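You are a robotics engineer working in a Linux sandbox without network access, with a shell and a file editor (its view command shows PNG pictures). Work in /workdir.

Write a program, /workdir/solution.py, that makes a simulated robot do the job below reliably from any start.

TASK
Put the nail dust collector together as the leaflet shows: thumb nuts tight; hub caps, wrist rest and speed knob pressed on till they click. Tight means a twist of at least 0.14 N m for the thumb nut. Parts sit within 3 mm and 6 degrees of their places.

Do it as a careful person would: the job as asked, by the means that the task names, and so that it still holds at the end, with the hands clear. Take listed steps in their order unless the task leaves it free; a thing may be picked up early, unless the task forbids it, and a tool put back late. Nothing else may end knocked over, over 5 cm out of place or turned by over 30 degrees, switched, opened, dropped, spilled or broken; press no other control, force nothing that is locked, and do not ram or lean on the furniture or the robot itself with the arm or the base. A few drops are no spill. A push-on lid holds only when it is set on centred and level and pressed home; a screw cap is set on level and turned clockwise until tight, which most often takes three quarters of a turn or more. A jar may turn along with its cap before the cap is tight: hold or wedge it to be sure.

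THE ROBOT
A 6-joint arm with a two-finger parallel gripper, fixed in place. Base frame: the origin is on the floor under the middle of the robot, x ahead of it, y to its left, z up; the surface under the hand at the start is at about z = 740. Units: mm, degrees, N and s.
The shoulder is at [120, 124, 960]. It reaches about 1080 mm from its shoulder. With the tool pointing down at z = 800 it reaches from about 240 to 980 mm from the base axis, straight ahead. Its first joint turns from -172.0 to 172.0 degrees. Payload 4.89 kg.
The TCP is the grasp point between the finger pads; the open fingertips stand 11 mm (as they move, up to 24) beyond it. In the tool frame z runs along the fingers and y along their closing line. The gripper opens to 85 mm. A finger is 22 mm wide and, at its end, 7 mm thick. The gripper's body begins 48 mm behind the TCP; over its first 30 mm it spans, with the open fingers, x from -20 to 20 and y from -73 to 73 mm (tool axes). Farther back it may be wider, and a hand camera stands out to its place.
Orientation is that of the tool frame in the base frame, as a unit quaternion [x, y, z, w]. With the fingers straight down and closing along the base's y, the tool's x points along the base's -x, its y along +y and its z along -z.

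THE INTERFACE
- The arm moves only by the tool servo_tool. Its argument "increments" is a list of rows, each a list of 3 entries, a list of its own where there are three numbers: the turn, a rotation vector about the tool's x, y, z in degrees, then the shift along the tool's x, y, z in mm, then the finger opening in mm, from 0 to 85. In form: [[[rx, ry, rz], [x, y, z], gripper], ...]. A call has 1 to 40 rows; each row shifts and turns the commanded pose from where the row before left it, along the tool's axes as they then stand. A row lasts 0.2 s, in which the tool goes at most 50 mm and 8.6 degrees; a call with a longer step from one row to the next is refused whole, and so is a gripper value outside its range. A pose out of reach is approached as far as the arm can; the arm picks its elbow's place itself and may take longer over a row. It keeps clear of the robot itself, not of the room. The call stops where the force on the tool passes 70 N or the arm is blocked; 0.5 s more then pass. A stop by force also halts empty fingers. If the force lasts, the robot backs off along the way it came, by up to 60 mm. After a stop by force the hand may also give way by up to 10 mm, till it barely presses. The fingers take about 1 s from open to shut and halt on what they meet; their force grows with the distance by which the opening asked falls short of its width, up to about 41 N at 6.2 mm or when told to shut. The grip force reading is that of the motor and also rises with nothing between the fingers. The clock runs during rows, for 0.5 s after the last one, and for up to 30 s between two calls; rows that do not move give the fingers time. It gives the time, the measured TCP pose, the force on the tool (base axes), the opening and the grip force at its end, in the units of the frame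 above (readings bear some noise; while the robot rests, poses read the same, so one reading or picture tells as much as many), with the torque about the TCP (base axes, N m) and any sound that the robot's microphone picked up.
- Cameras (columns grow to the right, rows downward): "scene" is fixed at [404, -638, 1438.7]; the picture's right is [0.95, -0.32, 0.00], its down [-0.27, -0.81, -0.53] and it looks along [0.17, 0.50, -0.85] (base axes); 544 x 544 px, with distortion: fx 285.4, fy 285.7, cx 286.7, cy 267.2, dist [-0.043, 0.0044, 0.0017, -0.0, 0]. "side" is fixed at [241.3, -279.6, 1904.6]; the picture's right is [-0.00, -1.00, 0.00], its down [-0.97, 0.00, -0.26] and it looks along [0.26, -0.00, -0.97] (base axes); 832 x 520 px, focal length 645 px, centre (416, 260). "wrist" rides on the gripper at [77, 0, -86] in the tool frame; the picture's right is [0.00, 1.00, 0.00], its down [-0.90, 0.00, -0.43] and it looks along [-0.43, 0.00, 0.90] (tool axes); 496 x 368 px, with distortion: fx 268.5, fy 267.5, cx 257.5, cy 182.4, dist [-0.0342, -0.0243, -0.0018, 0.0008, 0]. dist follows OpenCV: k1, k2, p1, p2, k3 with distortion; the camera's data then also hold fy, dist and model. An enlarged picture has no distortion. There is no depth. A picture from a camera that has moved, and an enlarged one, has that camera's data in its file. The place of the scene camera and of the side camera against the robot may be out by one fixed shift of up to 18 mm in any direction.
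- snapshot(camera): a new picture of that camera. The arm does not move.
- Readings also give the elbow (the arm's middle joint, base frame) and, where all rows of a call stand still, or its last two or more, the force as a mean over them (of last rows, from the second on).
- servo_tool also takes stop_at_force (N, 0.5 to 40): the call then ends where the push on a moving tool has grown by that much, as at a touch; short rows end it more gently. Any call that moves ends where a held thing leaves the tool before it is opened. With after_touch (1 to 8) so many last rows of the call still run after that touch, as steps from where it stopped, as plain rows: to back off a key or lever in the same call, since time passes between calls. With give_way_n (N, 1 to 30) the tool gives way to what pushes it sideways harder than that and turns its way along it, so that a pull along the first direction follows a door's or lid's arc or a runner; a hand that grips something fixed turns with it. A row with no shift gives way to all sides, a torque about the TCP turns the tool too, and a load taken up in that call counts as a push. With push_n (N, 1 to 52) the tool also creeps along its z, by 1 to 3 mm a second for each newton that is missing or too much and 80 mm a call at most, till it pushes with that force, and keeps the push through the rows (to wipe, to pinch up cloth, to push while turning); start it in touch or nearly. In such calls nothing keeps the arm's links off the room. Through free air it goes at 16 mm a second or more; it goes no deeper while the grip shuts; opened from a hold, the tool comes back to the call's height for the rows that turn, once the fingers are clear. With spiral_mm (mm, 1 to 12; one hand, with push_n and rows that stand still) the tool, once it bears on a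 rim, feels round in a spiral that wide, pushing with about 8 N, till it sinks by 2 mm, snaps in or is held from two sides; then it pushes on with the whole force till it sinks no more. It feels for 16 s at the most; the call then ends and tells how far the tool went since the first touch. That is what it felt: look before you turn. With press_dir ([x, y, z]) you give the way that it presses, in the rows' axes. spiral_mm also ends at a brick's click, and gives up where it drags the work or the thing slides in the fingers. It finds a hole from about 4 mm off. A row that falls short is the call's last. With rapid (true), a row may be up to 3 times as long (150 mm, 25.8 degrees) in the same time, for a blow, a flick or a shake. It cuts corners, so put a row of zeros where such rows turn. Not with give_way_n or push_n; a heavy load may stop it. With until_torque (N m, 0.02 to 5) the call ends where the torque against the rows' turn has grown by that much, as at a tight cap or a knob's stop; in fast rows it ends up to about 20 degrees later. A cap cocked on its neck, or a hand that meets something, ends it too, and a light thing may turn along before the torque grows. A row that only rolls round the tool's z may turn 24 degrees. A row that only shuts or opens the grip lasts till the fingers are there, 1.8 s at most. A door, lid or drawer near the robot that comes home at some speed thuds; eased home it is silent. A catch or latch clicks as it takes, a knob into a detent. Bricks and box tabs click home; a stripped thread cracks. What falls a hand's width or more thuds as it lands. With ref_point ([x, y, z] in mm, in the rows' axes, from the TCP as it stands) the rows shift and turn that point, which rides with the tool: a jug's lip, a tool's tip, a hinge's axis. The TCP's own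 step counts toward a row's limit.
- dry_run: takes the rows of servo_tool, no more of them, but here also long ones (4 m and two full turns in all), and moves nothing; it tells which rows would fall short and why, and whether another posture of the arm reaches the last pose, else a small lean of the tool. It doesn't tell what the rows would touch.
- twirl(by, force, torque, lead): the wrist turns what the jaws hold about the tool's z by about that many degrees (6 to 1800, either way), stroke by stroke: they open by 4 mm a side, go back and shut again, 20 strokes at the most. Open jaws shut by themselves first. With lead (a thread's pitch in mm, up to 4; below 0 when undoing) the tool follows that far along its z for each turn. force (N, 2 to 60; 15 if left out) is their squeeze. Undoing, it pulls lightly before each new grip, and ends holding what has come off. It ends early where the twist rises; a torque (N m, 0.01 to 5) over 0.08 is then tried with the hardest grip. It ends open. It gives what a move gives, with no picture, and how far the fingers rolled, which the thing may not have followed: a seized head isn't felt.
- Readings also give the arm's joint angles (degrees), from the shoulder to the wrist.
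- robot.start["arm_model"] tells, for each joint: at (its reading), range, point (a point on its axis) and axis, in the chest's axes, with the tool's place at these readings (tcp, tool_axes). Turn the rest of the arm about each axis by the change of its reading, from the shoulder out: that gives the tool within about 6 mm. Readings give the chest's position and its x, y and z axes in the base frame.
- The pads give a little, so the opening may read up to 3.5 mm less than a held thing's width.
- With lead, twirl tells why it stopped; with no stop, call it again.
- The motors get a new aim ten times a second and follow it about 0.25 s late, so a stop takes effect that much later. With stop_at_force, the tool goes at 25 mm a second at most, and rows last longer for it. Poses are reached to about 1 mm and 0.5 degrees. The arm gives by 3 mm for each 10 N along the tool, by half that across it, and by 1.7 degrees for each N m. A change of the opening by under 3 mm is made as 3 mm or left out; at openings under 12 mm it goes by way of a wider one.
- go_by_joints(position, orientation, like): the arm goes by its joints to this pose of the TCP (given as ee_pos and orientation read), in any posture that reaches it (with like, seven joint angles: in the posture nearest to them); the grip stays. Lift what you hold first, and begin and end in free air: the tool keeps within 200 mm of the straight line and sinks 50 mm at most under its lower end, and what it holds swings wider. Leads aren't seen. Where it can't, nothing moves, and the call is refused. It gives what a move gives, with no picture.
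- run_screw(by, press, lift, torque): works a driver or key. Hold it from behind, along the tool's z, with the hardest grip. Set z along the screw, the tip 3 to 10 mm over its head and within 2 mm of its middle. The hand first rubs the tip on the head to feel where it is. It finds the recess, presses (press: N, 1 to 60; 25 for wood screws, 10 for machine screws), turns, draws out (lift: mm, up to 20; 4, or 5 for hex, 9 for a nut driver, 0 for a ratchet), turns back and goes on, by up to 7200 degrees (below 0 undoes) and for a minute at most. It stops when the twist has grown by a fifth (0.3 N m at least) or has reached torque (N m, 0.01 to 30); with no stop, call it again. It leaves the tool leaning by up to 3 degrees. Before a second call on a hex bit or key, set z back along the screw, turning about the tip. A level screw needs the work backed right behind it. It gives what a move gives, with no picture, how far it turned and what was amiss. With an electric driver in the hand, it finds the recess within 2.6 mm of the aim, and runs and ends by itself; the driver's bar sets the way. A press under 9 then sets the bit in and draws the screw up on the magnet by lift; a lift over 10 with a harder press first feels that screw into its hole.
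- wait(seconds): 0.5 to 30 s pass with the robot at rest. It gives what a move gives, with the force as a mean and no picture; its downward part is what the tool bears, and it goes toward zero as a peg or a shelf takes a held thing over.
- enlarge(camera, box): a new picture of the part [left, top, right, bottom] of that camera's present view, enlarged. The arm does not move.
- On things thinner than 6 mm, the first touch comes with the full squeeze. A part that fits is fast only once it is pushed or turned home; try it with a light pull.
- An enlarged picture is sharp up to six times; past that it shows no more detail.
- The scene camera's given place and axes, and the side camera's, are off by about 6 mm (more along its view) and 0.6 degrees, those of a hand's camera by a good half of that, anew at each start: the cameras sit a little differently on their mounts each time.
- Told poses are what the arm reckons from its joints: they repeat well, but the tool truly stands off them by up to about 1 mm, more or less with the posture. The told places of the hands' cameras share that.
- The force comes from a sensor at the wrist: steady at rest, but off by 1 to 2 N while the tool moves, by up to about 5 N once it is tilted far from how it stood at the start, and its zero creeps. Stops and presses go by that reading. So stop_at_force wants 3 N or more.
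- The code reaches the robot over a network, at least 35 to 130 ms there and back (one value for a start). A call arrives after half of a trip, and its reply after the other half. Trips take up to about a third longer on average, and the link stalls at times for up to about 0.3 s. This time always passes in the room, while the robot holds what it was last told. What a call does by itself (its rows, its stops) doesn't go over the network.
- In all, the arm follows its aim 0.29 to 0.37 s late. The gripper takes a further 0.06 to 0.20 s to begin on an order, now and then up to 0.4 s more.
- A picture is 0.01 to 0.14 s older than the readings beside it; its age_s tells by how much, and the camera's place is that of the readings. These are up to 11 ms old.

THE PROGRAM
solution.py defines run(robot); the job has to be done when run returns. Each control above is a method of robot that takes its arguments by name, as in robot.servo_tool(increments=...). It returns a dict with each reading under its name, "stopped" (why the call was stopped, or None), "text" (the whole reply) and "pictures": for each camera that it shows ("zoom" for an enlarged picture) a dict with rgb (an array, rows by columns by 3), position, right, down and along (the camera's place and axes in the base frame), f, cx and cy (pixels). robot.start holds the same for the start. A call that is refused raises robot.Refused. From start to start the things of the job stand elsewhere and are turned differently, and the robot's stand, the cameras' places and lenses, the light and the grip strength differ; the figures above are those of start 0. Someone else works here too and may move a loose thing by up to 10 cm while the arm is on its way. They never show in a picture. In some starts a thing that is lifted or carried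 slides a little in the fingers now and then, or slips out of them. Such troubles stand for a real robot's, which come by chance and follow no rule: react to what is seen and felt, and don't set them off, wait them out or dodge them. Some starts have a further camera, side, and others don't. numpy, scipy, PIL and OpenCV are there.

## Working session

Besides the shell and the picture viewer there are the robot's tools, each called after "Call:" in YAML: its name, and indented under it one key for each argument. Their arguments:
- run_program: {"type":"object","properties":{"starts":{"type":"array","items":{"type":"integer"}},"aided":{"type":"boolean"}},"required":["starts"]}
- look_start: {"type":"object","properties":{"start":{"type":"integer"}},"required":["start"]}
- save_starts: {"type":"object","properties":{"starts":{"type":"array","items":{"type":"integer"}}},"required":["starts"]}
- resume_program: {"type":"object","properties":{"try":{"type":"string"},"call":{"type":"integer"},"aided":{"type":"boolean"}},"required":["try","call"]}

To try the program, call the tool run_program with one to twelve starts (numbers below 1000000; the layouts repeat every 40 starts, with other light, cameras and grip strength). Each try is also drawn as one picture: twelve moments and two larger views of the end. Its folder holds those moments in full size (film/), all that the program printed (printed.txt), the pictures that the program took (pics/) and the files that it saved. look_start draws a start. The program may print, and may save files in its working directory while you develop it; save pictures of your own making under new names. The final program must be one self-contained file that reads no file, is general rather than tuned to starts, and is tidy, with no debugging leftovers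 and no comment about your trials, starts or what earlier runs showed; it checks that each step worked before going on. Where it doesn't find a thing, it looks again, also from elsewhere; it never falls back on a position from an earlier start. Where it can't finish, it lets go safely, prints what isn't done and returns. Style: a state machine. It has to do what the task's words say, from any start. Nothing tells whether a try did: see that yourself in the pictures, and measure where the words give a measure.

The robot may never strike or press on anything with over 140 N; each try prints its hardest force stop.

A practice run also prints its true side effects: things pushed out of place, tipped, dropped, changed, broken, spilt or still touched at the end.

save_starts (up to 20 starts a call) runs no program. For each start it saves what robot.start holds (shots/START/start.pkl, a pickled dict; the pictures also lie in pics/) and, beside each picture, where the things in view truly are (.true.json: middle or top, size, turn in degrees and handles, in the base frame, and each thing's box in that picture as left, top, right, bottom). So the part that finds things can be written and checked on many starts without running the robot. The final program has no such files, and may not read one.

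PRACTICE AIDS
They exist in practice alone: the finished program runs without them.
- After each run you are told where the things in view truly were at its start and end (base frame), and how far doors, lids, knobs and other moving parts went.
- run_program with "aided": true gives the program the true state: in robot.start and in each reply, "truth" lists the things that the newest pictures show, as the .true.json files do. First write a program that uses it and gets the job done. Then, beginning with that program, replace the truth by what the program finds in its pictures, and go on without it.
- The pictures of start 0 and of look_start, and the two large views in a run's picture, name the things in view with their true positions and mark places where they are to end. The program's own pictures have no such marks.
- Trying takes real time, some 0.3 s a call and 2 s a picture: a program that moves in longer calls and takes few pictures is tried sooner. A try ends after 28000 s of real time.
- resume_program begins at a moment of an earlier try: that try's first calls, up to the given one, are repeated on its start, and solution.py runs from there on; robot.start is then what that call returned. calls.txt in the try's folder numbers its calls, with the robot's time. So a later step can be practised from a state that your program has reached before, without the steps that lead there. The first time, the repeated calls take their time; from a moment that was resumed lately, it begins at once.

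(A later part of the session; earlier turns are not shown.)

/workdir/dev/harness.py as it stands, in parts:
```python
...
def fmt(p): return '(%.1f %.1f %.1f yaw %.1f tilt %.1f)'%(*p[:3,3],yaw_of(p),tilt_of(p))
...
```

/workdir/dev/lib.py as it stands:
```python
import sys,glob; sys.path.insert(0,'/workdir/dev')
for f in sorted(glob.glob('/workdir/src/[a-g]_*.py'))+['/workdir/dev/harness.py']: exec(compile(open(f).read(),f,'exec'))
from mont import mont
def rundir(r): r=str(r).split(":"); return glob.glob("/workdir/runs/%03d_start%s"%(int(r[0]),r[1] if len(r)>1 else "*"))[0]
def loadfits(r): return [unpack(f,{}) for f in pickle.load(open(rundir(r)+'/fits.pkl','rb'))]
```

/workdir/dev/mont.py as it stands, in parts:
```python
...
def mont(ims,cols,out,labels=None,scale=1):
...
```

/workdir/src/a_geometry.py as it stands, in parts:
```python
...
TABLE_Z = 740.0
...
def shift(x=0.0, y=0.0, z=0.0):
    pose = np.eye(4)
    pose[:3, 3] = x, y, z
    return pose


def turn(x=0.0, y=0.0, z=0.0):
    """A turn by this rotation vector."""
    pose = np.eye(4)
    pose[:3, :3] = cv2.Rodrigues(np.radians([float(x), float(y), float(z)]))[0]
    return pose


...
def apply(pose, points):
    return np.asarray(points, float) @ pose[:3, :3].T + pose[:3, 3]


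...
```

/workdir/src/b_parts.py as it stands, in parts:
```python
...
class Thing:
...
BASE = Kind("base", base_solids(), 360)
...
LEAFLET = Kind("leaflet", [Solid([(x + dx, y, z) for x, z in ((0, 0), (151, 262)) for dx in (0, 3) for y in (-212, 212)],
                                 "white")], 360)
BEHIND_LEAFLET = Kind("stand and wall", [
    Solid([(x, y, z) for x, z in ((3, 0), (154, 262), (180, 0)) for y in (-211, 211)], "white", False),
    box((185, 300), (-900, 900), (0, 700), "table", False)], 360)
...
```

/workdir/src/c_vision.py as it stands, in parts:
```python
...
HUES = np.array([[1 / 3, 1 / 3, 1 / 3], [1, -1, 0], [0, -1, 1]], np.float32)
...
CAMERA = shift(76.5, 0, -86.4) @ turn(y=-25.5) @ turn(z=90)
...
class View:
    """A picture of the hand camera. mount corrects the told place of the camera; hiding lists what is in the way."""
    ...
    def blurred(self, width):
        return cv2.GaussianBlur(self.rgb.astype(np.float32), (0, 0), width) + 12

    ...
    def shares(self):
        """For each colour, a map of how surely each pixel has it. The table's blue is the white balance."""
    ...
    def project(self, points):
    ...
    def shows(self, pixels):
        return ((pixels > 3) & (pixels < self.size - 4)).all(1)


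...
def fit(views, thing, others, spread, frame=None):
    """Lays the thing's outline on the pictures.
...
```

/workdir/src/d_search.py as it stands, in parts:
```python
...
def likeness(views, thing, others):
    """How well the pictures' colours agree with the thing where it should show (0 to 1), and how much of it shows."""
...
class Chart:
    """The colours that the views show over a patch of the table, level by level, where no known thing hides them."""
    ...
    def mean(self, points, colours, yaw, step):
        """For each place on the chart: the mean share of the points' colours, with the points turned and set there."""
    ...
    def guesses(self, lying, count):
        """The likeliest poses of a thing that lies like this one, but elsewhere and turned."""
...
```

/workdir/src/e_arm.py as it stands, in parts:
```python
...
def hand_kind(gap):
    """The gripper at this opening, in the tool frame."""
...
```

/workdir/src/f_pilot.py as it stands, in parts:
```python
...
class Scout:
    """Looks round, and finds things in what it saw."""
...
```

Call:
run_program:
  starts: [17,26,38,8,21,29]
  aided: true

```text
start 17: the program ran to its end; ended at 414 s after 212 calls; force stops 0; side effects: none; picture: runs/014_start17/film.png
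truly, at the start (base frame, mm): dust collector base middle [599.0, -348.0, 794.0], turned -87.0 degrees; fan motor middle [431.0, -149.0, 766.0], turned 66.0 degrees; fan rotor middle [555.0, -696.0, 749.0], turned 32.0 degrees; fan motor middle [436.0, -81.0, 766.0], turned -158.0 degrees; fan rotor middle [805.0, -575.0, 749.0], turned 172.0 degrees; fan duct middle [776.0, -8.0, 781.0], turned 108.0 degrees; pleated filter middle [610.0, -77.0, 751.0], turned -96.0 degrees; grille middle [811.0, -755.0, 748.0], turned -179.0 degrees; hub cap middle [489.0, -519.0, 746.0], turned 160.0 degrees; hub cap middle [449.0, -468.0, 746.0], turned 115.0 degrees; thumb nut middle [751.0, -149.0, 746.0], turned 42.0 degrees; thumb nut middle [802.0, -245.0, 746.0], turned 15.0 degrees; thumb nut middle [829.0, -406.0, 746.0], turned -111.0 degrees; thumb nut middle [660.0, -552.0, 746.0], turned 2.0 degrees; wrist rest middle [508.0, -117.0, 767.0], turned -88.0 degrees; speed knob middle [491.0, -582.0, 748.0], turned -66.0 degrees
truly, at the end (base frame, mm): dust collector base middle [599.0, -348.0, 794.0], turned -87.0 degrees; fan motor middle [431.0, -149.0, 766.0], turned 66.0 degrees; fan rotor middle [555.0, -696.0, 749.0], turned 32.0 degrees; fan motor middle [436.0, -81.0, 766.0], turned -158.0 degrees; fan rotor middle [740.0, -519.0, 749.0], turned 173.0 degrees; fan duct middle [776.0, -8.0, 781.0], turned 108.0 degrees; pleated filter middle [610.0, -77.0, 751.0], turned -96.0 degrees; grille middle [772.0, -736.0, 748.0], turned 177.0 degrees; hub cap middle [489.0, -519.0, 746.0], turned 160.0 degrees; hub cap middle [449.0, -468.0, 746.0], turned 115.0 degrees; thumb nut middle [751.0, -149.0, 746.0], turned 42.0 degrees; thumb nut middle [802.0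, -245.0, 746.0], turned 15.0 degrees; thumb nut middle [829.0, -406.0, 746.0], turned -111.0 degrees; thumb nut middle [660.0, -552.0, 746.0], turned 2.0 degrees; wrist rest middle [508.0, -117.0, 767.0], turned -88.0 degrees; speed knob middle [491.0, -582.0, 748.0], turned -66.0 degrees
END #212 report left 15 setbacks 8

start 26: the program ran to its end; ended at 155 s after 72 calls; force stops 0; side effects: none; picture: runs/014_start26/film.png
truly, at the start (base frame, mm): dust collector base middle [705.0, -310.0, 794.0], turned -86.0 degrees; fan motor middle [504.0, -490.0, 766.0], turned 15.0 degrees; fan rotor middle [748.0, -681.0, 749.0], turned -52.0 degrees; fan motor middle [521.0, -270.0, 766.0], turned 33.0 degrees; fan rotor middle [623.0, -637.0, 749.0], turned 134.0 degrees; fan duct middle [819.0, -33.0, 781.0], turned -75.0 degrees; pleated filter middle [669.0, -37.0, 751.0], turned -84.0 degrees; grille middle [895.0, -645.0, 748.0], turned -81.0 degrees; hub cap middle [582.0, -277.0, 746.0], turned -52.0 degrees; hub cap middle [897.0, -305.0, 746.0], turned -4.0 degrees; thumb nut middle [840.0, -246.0, 746.0], turned 19.0 degrees; thumb nut middle [764.0, -491.0, 746.0], turned -61.0 degrees; thumb nut middle [577.0, -390.0, 746.0], turned -10.0 degrees; thumb nut middle [841.0, -383.0, 746.0], turned 86.0 degrees; wrist rest middle [528.0, -1.0, 767.0], turned 60.0 degrees; speed knob middle [506.0, -145.0, 748.0], turned 136.0 degrees
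truly, at the end (base frame, mm): dust collector base middle [705.0, -310.0, 794.0], turned -86.0 degrees; fan motor middle [504.0, -490.0, 766.0], turned 15.0 degrees; fan rotor middle [701.0, -559.0, 749.0], turned -53.0 degrees; fan motor middle [521.0, -270.0, 766.0], turned 33.0 degrees; fan rotor middle [623.0, -637.0, 749.0], turned 134.0 degrees; fan duct middle [819.0, -33.0, 781.0], turned -75.0 degrees; pleated filter middle [669.0, -37.0, 751.0], turned -84.0 degrees; grille middle [885.0, -620.0, 748.0], turned -64.0 degrees; hub cap middle [582.0, -277.0, 746.0], turned -52.0 degrees; hub cap middle [897.0, -305.0, 746.0], turned -4.0 degrees; thumb nut middle [840.0, -246.0, 746.0], turned 19.0 degrees; thumb nut middle [764.0, -491.0, 746.0], turned -61.0 degrees; thumb nut middle [577.0, -390.0, 746.0], turned -10.0 degrees; thumb nut middle [841.0, -383.0, 746.0], turned 86.0 degrees; wrist rest middle [528.0, -1.0, 767.0], turned 60.0 degrees; speed knob middle [506.0, -145.0, 748.0], turned 136.0 degrees
END #72 report left 15 setbacks 1

start 38: the program ran to its end; ended at 147 s after 64 calls; force stops 0; side effects: none; picture: runs/014_start38/film.png
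truly, at the start (base frame, mm): dust collector base middle [605.0, -471.0, 794.0], turned -92.0 degrees; fan motor middle [736.0, -447.0, 766.0], turned -27.0 degrees; fan rotor middle [451.0, -545.0, 749.0], turned 165.0 degrees; fan motor middle [398.0, -434.0, 766.0], turned 98.0 degrees; fan rotor middle [517.0, -766.0, 749.0], turned 154.0 degrees; fan duct middle [723.0, -209.0, 781.0], turned 76.0 degrees; pleated filter middle [551.0, -158.0, 751.0], turned -92.0 degrees; grille middle [680.0, -816.0, 748.0], turned 110.0 degrees; hub cap middle [472.0, -465.0, 746.0], turned 125.0 degrees; hub cap middle [408.0, -664.0, 746.0], turned 100.0 degrees; thumb nut middle [794.0, -617.0, 746.0], turned 81.0 degrees; thumb nut middle [824.0, -723.0, 746.0], turned 149.0 degrees; thumb nut middle [789.0, -367.0, 746.0], turned 2.0 degrees; thumb nut middle [729.0, -508.0, 746.0], turned -69.0 degrees; wrist rest middle [430.0, -184.0, 767.0], turned -112.0 degrees; speed knob middle [464.0, -302.0, 748.0], turned -122.0 degrees
truly, at the end (base frame, mm): dust collector base middle [605.0, -471.0, 794.0], turned -92.0 degrees; fan motor middle [736.0, -447.0, 766.0], turned -27.0 degrees; fan rotor middle [451.0, -545.0, 749.0], turned 165.0 degrees; fan motor middle [398.0, -434.0, 766.0], turned 98.0 degrees; fan rotor middle [517.0, -766.0, 749.0], turned 154.0 degrees; fan duct middle [723.0, -209.0, 781.0], turned 76.0 degrees; pleated filter middle [551.0, -158.0, 751.0], turned -92.0 degrees; grille middle [681.0, -817.0, 748.0], turned 110.0 degrees; hub cap middle [472.0, -465.0, 746.0], turned 125.0 degrees; hub cap middle [408.0, -664.0, 746.0], turned 100.0 degrees; thumb nut middle [619.0, -641.0, 746.0], turned 170.0 degrees; thumb nut middle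 [582.0, -680.0, 746.0], turned 149.0 degrees; thumb nut middle [789.0, -367.0, 746.0], turned 2.0 degrees; thumb nut middle [729.0, -508.0, 746.0], turned -69.0 degrees; wrist rest middle [430.0, -184.0, 767.0], turned -112.0 degrees; speed knob middle [464.0, -302.0, 748.0], turned -122.0 degrees
END #64 report left 15 setbacks 0

start 8: the program ran to its end; ended at 147 s after 64 calls; force stops 0; side effects: none; picture: runs/014_start8/film.png
truly, at the start (base frame, mm): dust collector base middle [604.0, -410.0, 794.0], turned -90.0 degrees; fan motor middle [409.0, -218.0, 766.0], turned -39.0 degrees; fan rotor middle [545.0, -622.0, 749.0], turned 38.0 degrees; fan motor middle [409.0, -492.0, 766.0], turned 21.0 degrees; fan rotor middle [433.0, -770.0, 749.0], turned 99.0 degrees; fan duct middle [693.0, -145.0, 781.0], turned -88.0 degrees; pleated filter middle [562.0, -169.0, 751.0], turned -85.0 degrees; grille middle [696.0, -801.0, 748.0], turned 80.0 degrees; hub cap middle [442.0, -650.0, 746.0], turned -91.0 degrees; hub cap middle [451.0, -592.0, 746.0], turned 70.0 degrees; thumb nut middle [731.0, -345.0, 746.0], turned 159.0 degrees; thumb nut middle [780.0, -187.0, 746.0], turned 111.0 degrees; thumb nut middle [764.0, -412.0, 746.0], turned 52.0 degrees; thumb nut middle [652.0, -575.0, 746.0], turned 158.0 degrees; wrist rest middle [418.0, -52.0, 767.0], turned 72.0 degrees; speed knob middle [579.0, -841.0, 748.0], turned 170.0 degrees
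truly, at the end (base frame, mm): dust collector base middle [604.0, -410.0, 794.0], turned -90.0 degrees; fan motor middle [409.0, -218.0, 766.0], turned -39.0 degrees; fan rotor middle [545.0, -622.0, 749.0], turned 38.0 degrees; fan motor middle [409.0, -492.0, 766.0], turned 21.0 degrees; fan rotor middle [433.0, -770.0, 749.0], turned 99.0 degrees; fan duct middle [693.0, -145.0, 781.0], turned -88.0 degrees; pleated filter middle [562.0, -169.0, 751.0], turned -85.0 degrees; grille middle [697.0, -801.0, 748.0], turned 80.0 degrees; hub cap middle [442.0, -650.0, 746.0], turned -91.0 degrees; hub cap middle [451.0, -592.0, 746.0], turned 70.0 degrees; thumb nut middle [731.0, -345.0, 746.0], turned 159.0 degrees; thumb nut middle [780.0, -187.0, 746.0], turned 111.0 degrees; thumb nut middle [764.0, -412.0, 746.0], turned 52.0 degrees; thumb nut middle [659.0, -601.0, 746.0], turned 98.0 degrees; wrist rest middle [418.0, -52.0, 767.0], turned 72.0 degrees; speed knob middle [519.0, -719.0, 748.0], turned 158.0 degrees
END #64 report left 15 setbacks 0

start 21: the program ran to its end; ended at 352 s after 191 calls; force stops 0; side effects: none; picture: runs/014_start21/film.png
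truly, at the start (base frame, mm): dust collector base middle [625.0, -385.0, 794.0], turned -88.0 degrees; fan motor middle [407.0, -417.0, 766.0], turned 25.0 degrees; fan rotor middle [457.0, -541.0, 749.0], turned -175.0 degrees; fan motor middle [486.0, -450.0, 766.0], turned -69.0 degrees; fan rotor middle [522.0, -832.0, 749.0], turned -7.0 degrees; fan duct middle [774.0, -32.0, 781.0], turned -84.0 degrees; pleated filter middle [603.0, -137.0, 751.0], turned -82.0 degrees; grille middle [755.0, -792.0, 748.0], turned 151.0 degrees; hub cap middle [436.0, -648.0, 746.0], turned -54.0 degrees; hub cap middle [386.0, -535.0, 746.0], turned 66.0 degrees; thumb nut middle [719.0, -210.0, 746.0], turned -168.0 degrees; thumb nut middle [540.0, -563.0, 746.0], turned -73.0 degrees; thumb nut middle [671.0, -570.0, 746.0], turned 164.0 degrees; thumb nut middle [485.0, -346.0, 746.0], turned 109.0 degrees; wrist rest middle [424.0, -128.0, 767.0], turned -107.0 degrees; speed knob middle [739.0, -642.0, 748.0], turned -64.0 degrees
truly, at the end (base frame, mm): dust collector base middle [625.0, -385.0, 794.0], turned -88.0 degrees; fan motor middle [407.0, -417.0, 766.0], turned 25.0 degrees; fan rotor middle [457.0, -541.0, 749.0], turned -175.0 degrees; fan motor middle [486.0, -450.0, 766.0], turned -69.0 degrees; fan rotor middle [522.0, -832.0, 749.0], turned -7.0 degrees; fan duct middle [774.0, -32.0, 781.0], turned -84.0 degrees; pleated filter middle [603.0, -137.0, 751.0], turned -82.0 degrees; grille middle [755.0, -792.0, 748.0], turned 151.0 degrees; hub cap middle [436.0, -648.0, 746.0], turned -54.0 degrees; hub cap middle [386.0, -535.0, 746.0], turned 66.0 degrees; thumb nut middle [719.0, -210.0, 746.0], turned -168.0 degrees; thumb nut middle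 [540.0, -563.0, 746.0], turned -73.0 degrees; thumb nut middle [671.0, -570.0, 746.0], turned 164.0 degrees; thumb nut middle [485.0, -346.0, 746.0], turned 109.0 degrees; wrist rest middle [424.0, -128.0, 767.0], turned -107.0 degrees; speed knob middle [739.0, -642.0, 748.0], turned -64.0 degrees
END #191 report left 15 setbacks 7

start 29: the simulator could not run this start; take another
```

```bash
cd /workdir && cut -c1-230 runs/014_start26/log.txt; echo; cut -c1-200 runs/014_start21/log.txt | head -40
```

```text
#0 survey fan motor t=0 real=0  
#14 calibrate fan motor t=21 real=17  
   fit0 base (704.4 -308.7 740.0 yaw -86.0 tilt 0.0) q=0.38 moved [-0.6 -1.1  0.  -0.   0.   0.1] err [-0.6  1.3  0. ] yaw -0.0 truetilt 0 1.51s
   fit1 leaflet (936.9 -282.2 740.0 yaw 0.8 tilt 0.0) q=0.79 moved [-3.6 -0.4  0.   0.  -0.  -0.6]  0.27s
#26 inventory fan motor t=47 real=33  
   stock True 15 of 15
#26 choose fan motor t=47 real=76  
#26 locate fan motor t=47 real=77  
   fit2 fan rotor (747.7 -681.4 740.0 yaw -1.2 tilt 0.0) q=0.68 moved [ 0.2 -0.5  0.  -0.  -0.  -0.6] err [-0.3 -0.4  0. ] yaw -0.6 truetilt 0 0.12s
#30 pick fan motor t=74 real=86  
   #31 servo_tool {'stop_at_force': 6} z=777.3 F=[-0.4, -0.9, 0.5] T=[0.13, -0.03, 0.04] gap=48.2 stop= {}
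   fit3 fan rotor (747.4 -681.2 740.0 yaw -1.6 tilt 0.0) q=0.72 moved [-0.7 -0.4 -0.  -0.  -0.  -0.4] err [-0.6 -0.2  0. ] yaw -1.1 truetilt 0 0.11s
#34 set_down fan motor t=81 real=90  lean 15
   #36 servo_tool {'stop_at_force': 4} z=777.8 F=[0.4, -0.3, 1.3] T=[0.02, 0.07, 0.0] gap=28.1 stop=row 13: TOUCH {'h': -11.7}
#38 choose fan motor t=90 real=95  
#38 locate fan motor t=90 real=96  
   fit4 grille (894.8 -645.7 740.0 yaw 99.6 tilt 0.0) q=0.99 moved [-1.6  0.7  0.   0.  -0.   0.3] err [-0.2 -0.7 -0. ] yaw 0.6 truetilt 0 0.04s
#42 draw_near fan motor t=99 real=101  
   #43 servo_tool {'stop_at_force': 5} z=767.4 F=[-1.1, 0.4, 1.5] T=[0.0, -0.05, -0.01] gap=0.0 stop=row 12: TOUCH {}
   #44 servo_tool {'push_n': 10, 'press_dir': [0.17658834769820267, -0.003421556808347845, 0.9842788468753286]} z=765.4 F=[5.5, -0.4, 10.0] T=[0.07, -0.1, -0.04] gap=0.0 stop= {}
#45 search fan motor t=108 real=108  
   stock True 15 of 15
#58 choose fan motor t=126 real=120  
#58 locate fan motor t=126 real=120  
   fit5 grille (884.8 -620.6 740.0 yaw 115.6 tilt 0.0) q=0.87 moved [-2.2  0.6  0.   0.   0.  -0.2] err [-0.2 -1.6  0. ] yaw 0.6 truetilt 0 0.08s
#62 pick fan motor t=134 real=124  
   #63 servo_tool {'stop_at_force': 6} z=768.4 F=[-0.5, -0.6, -0.2] T=[0.06, -0.06, 0.04] gap=68.0 stop= {}
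   fit6 grille (884.7 -622.6 740.0 yaw 116.0 tilt 0.0) q=0.91 moved [-1.8  1.3  0.   0.  -0.   0.4] err [-0.3 -2.6 -0. ] yaw -0.0 truetilt 0 0.05s
#66 set_down fan motor t=141 real=129  lean 38
grille held (885.0 -622.7 760.1 yaw 116.0 tilt 0.3)
   fit7 grille (884.5 -622.4 820.7 yaw 115.9 tilt 0.2) q=0.89 moved [ 0.1 -0.2  0.4 -0.1  0.1 -0.1] err [-0.5 -2.5 -0.3] yaw -0.1 truetilt 0 0.05s
['grille c=[885.0, -620.0, 829.0] yaw=-64.0 tilt=0']
   #69 servo_tool {'stop_at_force': 4} z=768.3 F=[0.2, -0.1, -0.3] T=[-0.06, -0.1, -0.02] gap=47.9 stop=row 29: TOUCH {'h': -11.6}
#71 finish fan motor t=153 real=140  
#72 report fan motor t=155 real=141  
Not done: fit the fan motor, fit the fan motor, fit the fan rotor, fit the fan rotor, fit the hub cap, fit the hub cap, fit the fan duct, fit the filter, fit the grille, fit the thumb nut, fit the thumb nut, fit the thumb nut, fit

#0 survey fan motor t=0 real=0  
#14 calibrate fan motor t=22 real=18  
   fit0 base (1130.3 358.7 740.0 yaw -89.0 tilt 0.0) q=0.13 moved [ 0.3 -9.9 -0.   0.   0.   1.1] err [505.3 743.7  -0. ] yaw -1.0 truetilt 0 1.55s
calibrate: the base isn't where it was seen
#26 recover fan motor t=45 real=33  
#28 survey fan motor t=48 real=34  
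survey: the base isn't to be seen
#52 recover fan motor t=96 real=77  
#54 survey fan motor t=104 real=79  
#68 calibrate fan motor t=127 real=96  
   fit1 base (1130.1 353.9 740.0 yaw -90.3 tilt 0.0) q=0.18 moved [ 5.5 -9.5 -0.   0.   0.  -0. ] err [505.1 738.9  -0. ] yaw -2.3 truetilt 0 0.40s
calibrate: the base isn't where it was seen
#80 recover fan motor t=149 real=107  
#82 survey fan motor t=153 real=109  
#96 calibrate fan motor t=175 real=126  
   fit2 base (1130.0 351.2 740.0 yaw -90.2 tilt 0.0) q=0.19 moved [ 5.9 -9.  -0.   0.   0.   0.2] err [505.  736.2  -0. ] yaw -2.2 truetilt 0 0.45s
calibrate: the base isn't where it was seen
#108 recover fan motor t=196 real=141  
#110 survey fan motor t=199 real=143  
#124 calibrate fan motor t=222 real=162  
   fit3 base (1129.3 358.3 740.0 yaw -89.6 tilt 0.0) q=0.14 moved [  2.9 -10.6  -0.    0.    0.    0. ] err [504.3 743.3   0. ] yaw -1.6 truetilt 0 0.37s
calibrate: the base isn't where it was seen
#136 recover fan motor t=243 real=176  
#138 survey fan motor t=246 real=178  
survey: the base isn't to be seen
#162 recover fan motor t=293 real=214  
#164 survey fan motor t=302 real=217  
#178 calibrate fan motor t=325 real=233  
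   fit4 base (1127.6 351.3 740.0 yaw -90.5 tilt 0.0) q=0.19 moved [  5.4 -12.1  -0.    0.    0.   -0. ] err [502.6 736.3  -0. ] yaw -2.5 truetilt 0 0.58s
calibrate: the base isn't where it was seen
#190 give_up fan motor t=348 real=244  
#190 finish fan motor t=348 real=244  
#191 report fan motor t=352 real=245  
Not done: fit the fan motor, fit the fan motor, fit the fan rotor, fit the fan rotor, fit the hub cap, fit the hub cap, fit the fan duct, fit the filter, fit the grille, fit the thumb nut, fit the thu
```

```bash
cd /workdir && cut -c1-220 runs/014_start17/log.txt | sed -n 12,70p
```

```text
   fit3 fan rotor (804.3 -577.6 740.0 yaw 17.6 tilt 0.0) q=0.59 moved [-0.8 -0.6 -0.  -0.  -0.   1.4] err [ 0.3 -1.6  0. ] yaw -1.2 truetilt 0 0.08s
#34 set_down fan motor t=82 real=104  lean 8
   #36 servo_tool {'stop_at_force': 4} z=776.1 F=[-0.3, -0.4, 0.4] T=[0.04, -0.06, 0.03] gap=27.5 stop=row 12: TOUCH {'h': -12.2}
#38 choose fan motor t=91 real=109  
#38 locate fan motor t=91 real=109  
   fit4 grille (811.2 -756.4 740.0 yaw 1.0 tilt 0.0) q=1.00 moved [ 0.2  1.   0.  -0.  -0.  -0. ] err [ 0.2 -1.4  0. ] yaw -0.0 truetilt 0 0.05s
#42 draw_near fan motor t=99 real=114  
   #43 servo_tool {'stop_at_force': 5} z=767.0 F=[0.2, -0.4, 1.0] T=[0.02, 0.01, 0.01] gap=0.0 stop=row 12: TOUCH {}
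   #44 servo_tool {'push_n': 10, 'press_dir': [0.17549414229498053, 0.0014160495617345531, 0.9844794567809877]} z=765.2 F=[4.0, -4.5, 9.6] T=[-0.01, -0.06, -0.03] gap=0.0 stop= {}
#45 search fan motor t=109 real=119  
   stock True 15 of 15
#58 choose fan motor t=127 real=132  
#58 locate fan motor t=127 real=132  
   fit5 grille (808.1 -754.9 740.0 yaw 0.5 tilt 0.0) q=1.00 moved [ 0.2 -0.2  0.  -0.  -0.  -0.1] err [ 0.1 -0.9  0. ] yaw -0.5 truetilt 0 0.06s
#62 draw_near fan motor t=136 real=137  
   #63 servo_tool {'stop_at_force': 5} z=766.9 F=[0.1, 0.0, 1.2] T=[-0.02, -0.01, -0.01] gap=0.0 stop=row 12: TOUCH {}
   #64 servo_tool {'push_n': 10, 'press_dir': [0.17523515706981735, 0.003971386013718741, 0.9845185969903499]} z=765.3 F=[4.3, -3.8, 9.1] T=[-0.05, -0.05, -0.03] gap=0.0 stop= {}
#65 search fan motor t=145 real=143  
   stock True 15 of 15
#78 choose fan motor t=163 real=157  
#78 locate fan motor t=163 real=157  
   fit6 grille (803.4 -752.6 740.0 yaw -0.1 tilt 0.0) q=1.00 moved [ 0.4 -0.1  0.  -0.  -0.  -0.1] err [ 0.4 -1.6  0. ] yaw -0.1 truetilt 0 0.05s
#82 draw_near fan motor t=172 real=163  
   #83 servo_tool {'stop_at_force': 5} z=766.8 F=[0.0, -0.1, 0.4] T=[-0.01, 0.04, 0.01] gap=0.0 stop=row 12: TOUCH {}
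   #84 servo_tool {'push_n': 10, 'press_dir': [0.17399838725491165, 0.002425120405627297, 0.9847429512434746]} z=765.4 F=[4.2, -4.0, 10.4] T=[-0.03, -0.1, -0.02] gap=0.0 stop= {}
#85 search fan motor t=182 real=171  
   stock True 15 of 15
#98 choose fan motor t=200 real=187  
#98 locate fan motor t=200 real=187  
   fit7 grille (798.7 -750.0 740.0 yaw -0.5 tilt 0.0) q=1.00 moved [ 0.2  0.   0.  -0.  -0.  -0.1] err [ 0.7 -1.   0. ] yaw -0.5 truetilt 0 0.06s
#102 draw_near fan motor t=208 real=193  
   #103 servo_tool {'stop_at_force': 5} z=767.0 F=[0.6, -0.3, 1.5] T=[-0.02, 0.04, 0.01] gap=0.0 stop=row 13: TOUCH {}
   #104 servo_tool {'push_n': 10, 'press_dir': [0.1755479619966279, 0.0009205661481811014, 0.984470449326336]} z=765.1 F=[4.4, -4.2, 10.6] T=[-0.06, -0.1, -0.01] gap=0.0 stop= {}
#105 search fan motor t=218 real=200  
   stock True 15 of 15
#118 choose fan motor t=236 real=213  
#118 locate fan motor t=236 real=213  
   fit8 grille (797.0 -749.5 740.0 yaw -0.8 tilt 0.0) q=1.00 moved [ 0.3 -0.4  0.  -0.  -0.  -0.1] err [ 1.  -1.5  0. ] yaw 0.2 truetilt 0 0.05s
#122 draw_near fan motor t=245 real=218  
   #123 servo_tool {'stop_at_force': 5} z=766.9 F=[0.2, 0.2, 0.8] T=[-0.06, 0.01, -0.01] gap=0.0 stop=row 12: TOUCH {}
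   #124 servo_tool {'push_n': 10, 'press_dir': [0.17247462240032832, 0.003682190903587627, 0.9850070792121315]} z=765.2 F=[5.2, -4.2, 11.0] T=[0.03, -0.11, -0.02] gap=0.0 stop= {}
#125 search fan motor t=255 real=224  
   stock True 15 of 15
#138 choose fan motor t=273 real=236  
#138 locate fan motor t=273 real=236  
   fit9 grille (790.2 -745.7 740.0 yaw -1.5 tilt 0.0) q=1.00 moved [ 0.2  0.   0.  -0.  -0.  -0.1] err [ 0.2 -1.7  0. ] yaw -0.5 truetilt 0 0.05s
#142 draw_near fan motor t=282 real=240  
   #143 servo_tool {'stop_at_force': 5} z=767.1 F=[0.3, -0.3, 1.4] T=[-0.01, 0.03, 0.01] gap=0.0 stop=row 12: TOUCH {}
   #144 servo_tool {'push_n': 10, 'press_dir': [0.17557384088295394, 0.0006726046715997521, 0.9844660349654348]} z=765.3 F=[4.2, -3.1, 8.7] T=[-0.07, -0.05, -0.03] gap=0.0 stop= {}
#145 search fan motor t=292 real=245  
   stock True 15 of 15
#158 choose fan motor t=310 real=256  
#158 locate fan motor t=310 real=256  
   fit10 grille (787.1 -744.5 740.0 yaw -1.8 tilt 0.0) q=1.00 moved [ 0.4 -0.4  0.  -0.  -0.  -0.1] err [ 1.1 -1.5  0. ] yaw 0.2 truetilt 0 0.08s
#162 draw_near fan motor t=320 real=261  
   #163 servo_tool {'stop_at_force': 5} z=767.1 F=[0.7, -0.4, 1.2] T=[0.02, 0.07, 0.01] gap=0.0 stop=row 12: TOUCH {}
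   #164 servo_tool {'push_n': 10, 'press_dir': [0.17129090978270234, 0.0016521113983670236, 0.9852191100226095]} z=765.4 F=[5.2, -4.6, 11.0] T=[-0.01, -0.04, -0.02] gap=0.0 stop= {}
#165 search fan motor t=329 real=267  
   stock True 15 of 15
```

```bash
cd /workdir && cat dev/surveys.py dev/mont.py; ls runs/014_start21/pics | head -20; cat tmp/d1.py
```

```text
exec(open('/workdir/dev/lib.py').read())
np.set_printoptions(suppress=True,linewidth=200,precision=2)
def surveys(pat='runs/0*'):
    for d in sorted(glob.glob('/workdir/'+pat)):
        if not glob.glob(d+'/survey.pkl'): continue
        S=unpack(pickle.load(open(d+'/survey.pkl','rb')),{})
        T={}
        for t in S['truth']: T[(t['name'],tuple(t['centre']))]=t
        S['things']=truth_things(T.values()); S['name']=d.split('/')[-1]; S['dir']=d
        P=pickle.load(open(d+'/points.pkl','rb')); S['mount']=list(P.values())[-1]['state']['mount']
        yield S
import cv2,numpy as np
def mont(ims,cols,out,labels=None,scale=1):
    h=max(i.shape[0] for i in ims); w=max(i.shape[1] for i in ims)
    T=[]
    for k,i in enumerate(ims):
        t=np.zeros((h,w,3),np.uint8); 
        if i.ndim==2: i=np.dstack([i]*3)
        t[:i.shape[0],:i.shape[1]]=i[:,:,::-1]
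        if labels: cv2.putText(t,str(labels[k]),(3,14),0,0.5,(0,255,255),1)
        T.append(t)
    while len(T)%cols: T.append(np.zeros((h,w,3),np.uint8))
    M=np.vstack([np.hstack(T[i:i+cols]) for i in range(0,len(T),cols)])
    if scale!=1: M=cv2.resize(M,None,fx=scale,fy=scale,interpolation=cv2.INTER_AREA if scale<1 else cv2.INTER_CUBIC)
    cv2.imwrite(out,M)
000_scene.json
000_scene.png
000_side.json
000_side.png
000_wrist.json
000_wrist.png
005_wrist.json
005_wrist.png
007_wrist.json
007_wrist.png
010_wrist.json
010_wrist.png
012_wrist.json
012_wrist.png
015_wrist.json
015_wrist.png
017_wrist.json
017_wrist.png
020_zoom.json
020_zoom.png
exec(open('/workdir/dev/surveys.py').read())
for S in surveys('runs/'+(sys.argv[1] if len(sys.argv)>1 else '0*')):
    V=S['views']; known=[]; t0=time.time(); print(S['name'])
    for kind,n,cell in ((LEAFLET,1,8),(BASE,1,6),(DUCT,1,5),(GRILLE,1,5),(FILTER,1,5),(REST,1,5),(ROTOR,2,4),(MOTOR,2,3),(KNOB,1,3),(CAP,2,3),(NUT,4,3)):
        if kind is DUCT:
            for v in V: v.mount=S['mount']
        ch=Chart(V,known,(720,-230),(520,720),cell); G=ch.guesses(Thing(kind,shift(z=TABLE_Z)),n+2); out=[]; R=[]
        for sc,p in G:
            t,q=max((fit(V,Thing(kind,p@turn(z=a)),known,(2*cell+3,2*cell+3,0,0,0,min(kind.period/2,np.clip(600/kind.radius,4,30)))) for a in ((0,180) if kind is BASE else (0,))),key=lambda r:r[1])
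            l,sh=likeness(V,t,known); R.append((sc*q*l,sc,q,l,t))
        R.sort(key=lambda r:-r[0])
        for i,(s,sc,q,l,t) in enumerate(R):
            c=[x for x in S['things'] if x.kind is kind]; e=''
            if c:
                x=min(c,key=lambda x:norm(x.place-t.place)); e='e%.0f/%.0f'%(norm(x.place-t.place),wrap(yaw_of(t.pose)-yaw_of(x.pose),kind.period) if kind.period else 0)
            else: e=fmt(t.pose)
            out.append(('' if i<n else 'X')+'[%.2f q%.2f l%.2f %s]'%(sc,q,l,e))
        known+=[r[4] for r in R[:n]]
        print('  ',kind.name,' '.join(out[:n+1]))
    print('   time %.1f'%(time.time()-t0), 'furthest behind leaflet edge %.0f'%max(apply(inv(known[0].pose)@t.pose,t.kind.skin)[:,0].max() for t in S['things']))
```

```bash
cd /workdir && cat >> dev/lib.py <<'EOF'
import json
def loadview(p,mount=None,gap=85):
    d=json.load(open(p.replace('.png','.json'))); d['rgb']=cv2.imread(p)[:,:,::-1].copy(); v=View(d,np.eye(4) if mount is None else mount); v.hiding=[Thing(hand_kind(gap),v.told@inv(CAMERA))]; return v
def surveyviews(d): return [loadview(p) for p in sorted(glob.glob(d+'/pics/*_wrist.png'))[1:7]]
EOF
cat > tmp/s1.py <<'EOF'
exec(open('/workdir/dev/lib.py').read())
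V=surveyviews(rundir(sys.argv[1])); known=[]
for kind in (LEAFLET,BASE):
    cell=np.clip(kind.radius / 35 + 2.7, 3, 8); ch=Chart(V,known,*Scout.TABLE,cell); R=[]
    for sc,p in ch.guesses(Thing(kind,shift(z=TABLE_Z)),5):
        for a in ((0,180) if kind is BASE else (0,)):
            t,q=fit(V,Thing(kind,p@turn(z=a)),known,(2*cell+3,2*cell+3,0,0,0,min(kind.period/2,np.clip(600/kind.radius,4,30)))); l=likeness(V,t,known)
            print(kind.name,'sc %.2f q %.2f like %.2f shown %.2f'%(sc,q,*l),fmt(t.pose)); R.append((sc*q*l[0],t))
    t=max(R,key=lambda r:r[0])[1]; known+=[t,Thing(BEHIND_LEAFLET,t.pose)] if kind is LEAFLET else [t]
mont([v.rgb for v in V]+[(v.shares['white'].clip(0,1)*255).astype(np.uint8) for v in V],4,'/workdir/tmp/a.png',scale=.8)
EOF
python3 tmp/s1.py 14:21
```

```text
leaflet sc 0.36 q 0.18 like 0.82 shown 0.63 (1058.7 -22.1 740.0 yaw 8.5 tilt 0.0)
leaflet sc 0.36 q 0.29 like 0.84 shown 0.59 (1053.9 39.8 740.0 yaw -3.2 tilt 0.0)
leaflet sc 0.34 q 0.00 like 0.84 shown 0.52 (1136.0 -14.0 740.0 yaw 0.0 tilt 0.0)
leaflet sc 0.33 q 0.06 like 0.85 shown 0.53 (1077.0 57.6 740.0 yaw -6.0 tilt 0.0)
leaflet sc 0.32 q 0.09 like 0.74 shown 0.67 (1053.9 -91.0 740.0 yaw 29.1 tilt 0.0)
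base sc 0.60 q 0.04 like 0.62 shown 1.00 (442.6 -838.2 740.0 yaw -85.5 tilt 0.0)
base sc 0.60 q 0.03 like 0.62 shown 1.00 (439.3 -829.5 740.0 yaw 92.0 tilt 0.0)
base sc 0.55 q 0.05 like 0.67 shown 1.00 (425.8 -699.6 740.0 yaw -82.6 tilt 0.0)
base sc 0.55 q 0.04 like 0.64 shown 1.00 (421.0 -687.7 740.0 yaw 99.4 tilt 0.0)
base sc 0.54 q 0.37 like 0.73 shown 0.60 (1140.3 365.3 740.0 yaw -90.1 tilt 0.0)
base sc 0.54 q 0.21 like 0.60 shown 0.49 (1140.5 370.3 740.0 yaw 90.0 tilt 0.0)
base sc 0.53 q 0.05 like 0.62 shown 1.00 (488.3 -855.7 740.0 yaw -4.2 tilt 0.0)
base sc 0.53 q 0.05 like 0.60 shown 0.99 (466.7 -891.1 740.0 yaw 173.6 tilt 0.0)
base sc 0.52 q 0.06 like 0.61 shown 1.00 (450.3 -377.7 740.0 yaw -87.8 tilt 0.0)
base sc 0.52 q 0.04 like 0.63 shown 1.00 (429.8 -365.0 740.0 yaw 91.6 tilt 0.0)
```

View /workdir/tmp/a.png

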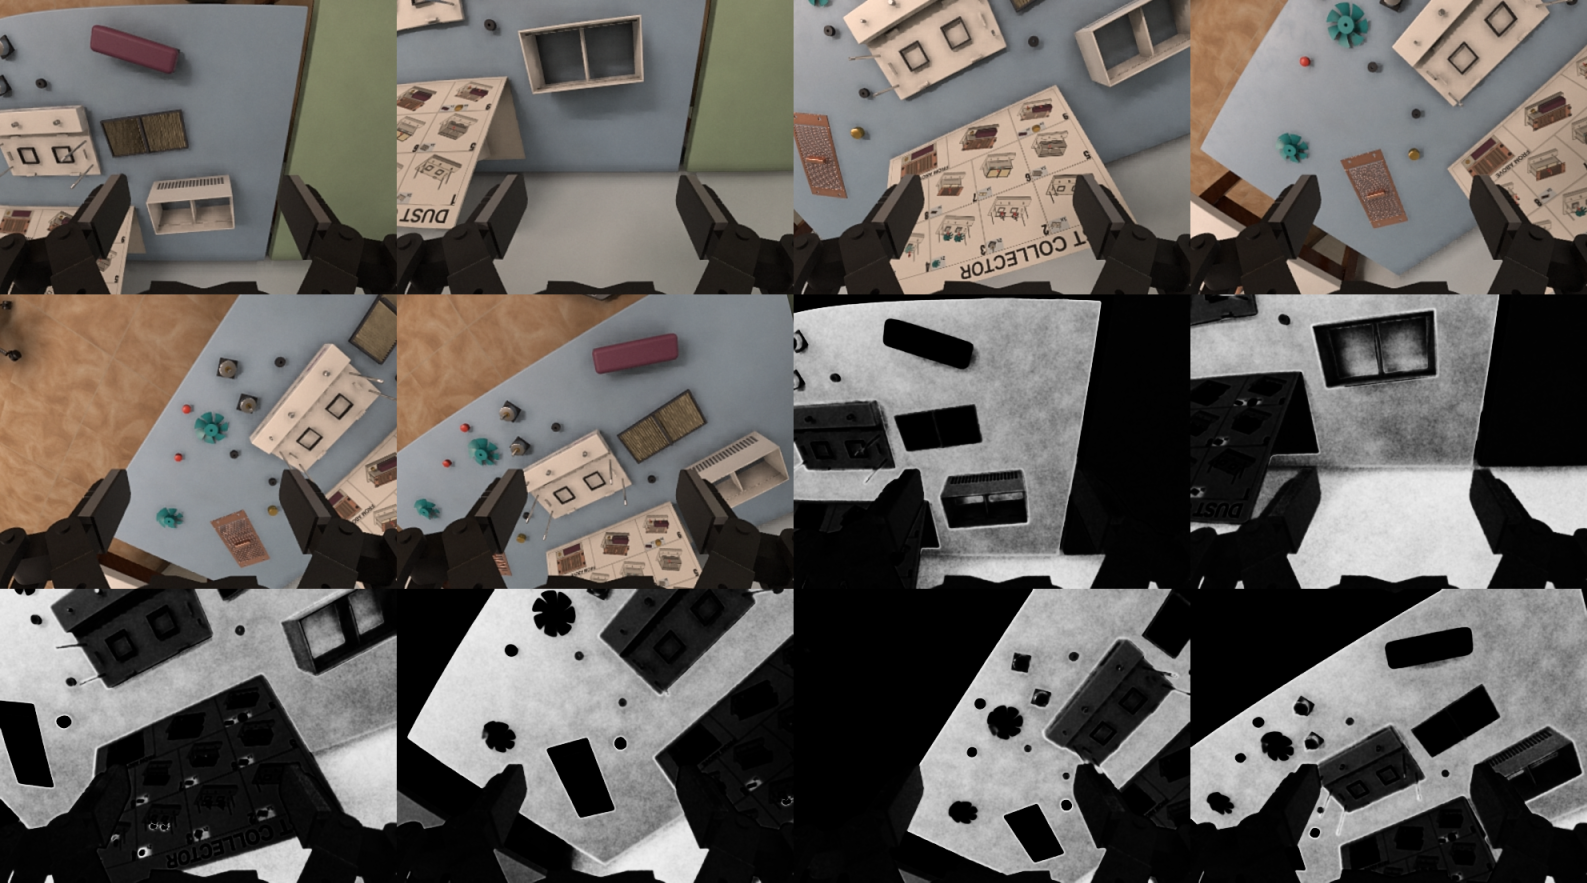

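```bash
cd /workdir && cat > tmp/wb.py <<'EOF'
exec(open('/workdir/dev/lib.py').read())
np.set_printoptions(suppress=True,linewidth=200,precision=2)
def tablehue(v):
    g=np.array([(x,y,740) for x in range(380,800,8) for y in range(-700,200,8)]); p=v.project(g); l=apply(inv(v.pose),g)
    ok=v.shows(p)&(norm(l[:,:2],axis=1)<1.2*l[:,2]); p=p[ok].astype(int); h=(np.log(v.blurred(0.8))@HUES.T)[p[:,1],p[:,0]]
    H,e=np.histogramdd(h[:,1:],bins=(np.arange(-.6,.6,.02),)*2); H=cv2.GaussianBlur(H,(0,0),1); i=np.unravel_index(H.argmax(),H.shape); m=np.array([e[0][i[0]],e[1][i[1]]])+.01
    near=norm(h[:,1:]-m,axis=1)<.05
    return np.median(h[near],0),near.mean(),np.median(h,0)
R=[]
for d in sorted(glob.glob('/workdir/shots/*'),key=lambda d:int(d.split('/')[-1])):
    v=View(pickle.load(open(d+'/start.pkl','rb'))['pictures']['wrist'],np.eye(4)); a=tablehue(v); R.append(np.r_[int(d.split('/')[-1]),a[0],a[1],a[2]-a[0]])
R=np.array(R); print(len(R)); print(R.min(0)); print(R.max(0)); print(R[np.argsort(R[:,3]-R[:,2])][[0,1,2,3,-3,-2,-1]]); print(R[np.argsort(R[:,4])][:4])
for r in ('14:21','14:17','13:25'):
    print(r,[tablehue(v)[0] for v in surveyviews(rundir(r))])
EOF
python3 tmp/wb.py
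```

```text
40
[ 0.    4.77 -0.2   0.03  0.31 -0.42  0.01 -0.1 ]
[39.    5.2  -0.03  0.14  0.69  0.01  0.13 -0.  ]
[[21.    4.91 -0.03  0.03  0.58 -0.02  0.01 -0.01]
 [37.    4.94 -0.09  0.04  0.63 -0.01  0.01 -0.01]
 [ 0.    4.81 -0.12  0.03  0.52 -0.04  0.01 -0.01]
 [18.    5.01 -0.12  0.04  0.64 -0.    0.01 -0.  ]
 [12.    4.89 -0.2   0.1   0.59 -0.01  0.01 -0.01]
 [32.    5.19 -0.19  0.11  0.38 -0.35  0.11 -0.08]
 [13.    5.06 -0.19  0.14  0.53 -0.04  0.02 -0.01]]
[[ 3.    5.04 -0.13  0.07  0.31 -0.42  0.13 -0.09]
 [29.    4.93 -0.12  0.07  0.34 -0.24  0.13 -0.1 ]
 [39.    4.97 -0.16  0.12  0.36 -0.27  0.12 -0.08]
 [25.    5.   -0.16  0.09  0.38 -0.33  0.12 -0.09]]
14:21 [array([ 4.88, -0.03,  0.03], dtype=float32), array([ 4.94, -0.03,  0.02], dtype=float32), array([ 5.  , -0.03,  0.02], dtype=float32), array([ 4.98, -0.03,  0.03], dtype=float32), array([ 5.02, -0.03,  0.03], dtype=float32), array([ 4.93, -0.03,  0.03], dtype=float32)]
14:17 [array([ 4.75, -0.14,  0.07], dtype=float32), array([ 4.85, -0.13,  0.07], dtype=float32), array([ 4.75, -0.13,  0.06], dtype=float32), array([ 4.84, -0.14,  0.07], dtype=float32), array([ 4.97, -0.13,  0.07], dtype=float32), array([ 4.79, -0.14,  0.07], dtype=float32)]
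13:25 [array([ 4.94, -0.16,  0.09], dtype=float32), array([ 5.15, -0.01, -0.04], dtype=float32), array([ 5.1 , -0.15,  0.09], dtype=float32), array([ 5.15, -0.16,  0.09], dtype=float32), array([ 5.  , -0.16,  0.09], dtype=float32), array([ 5.02, -0.16,  0.09], dtype=float32)]
```

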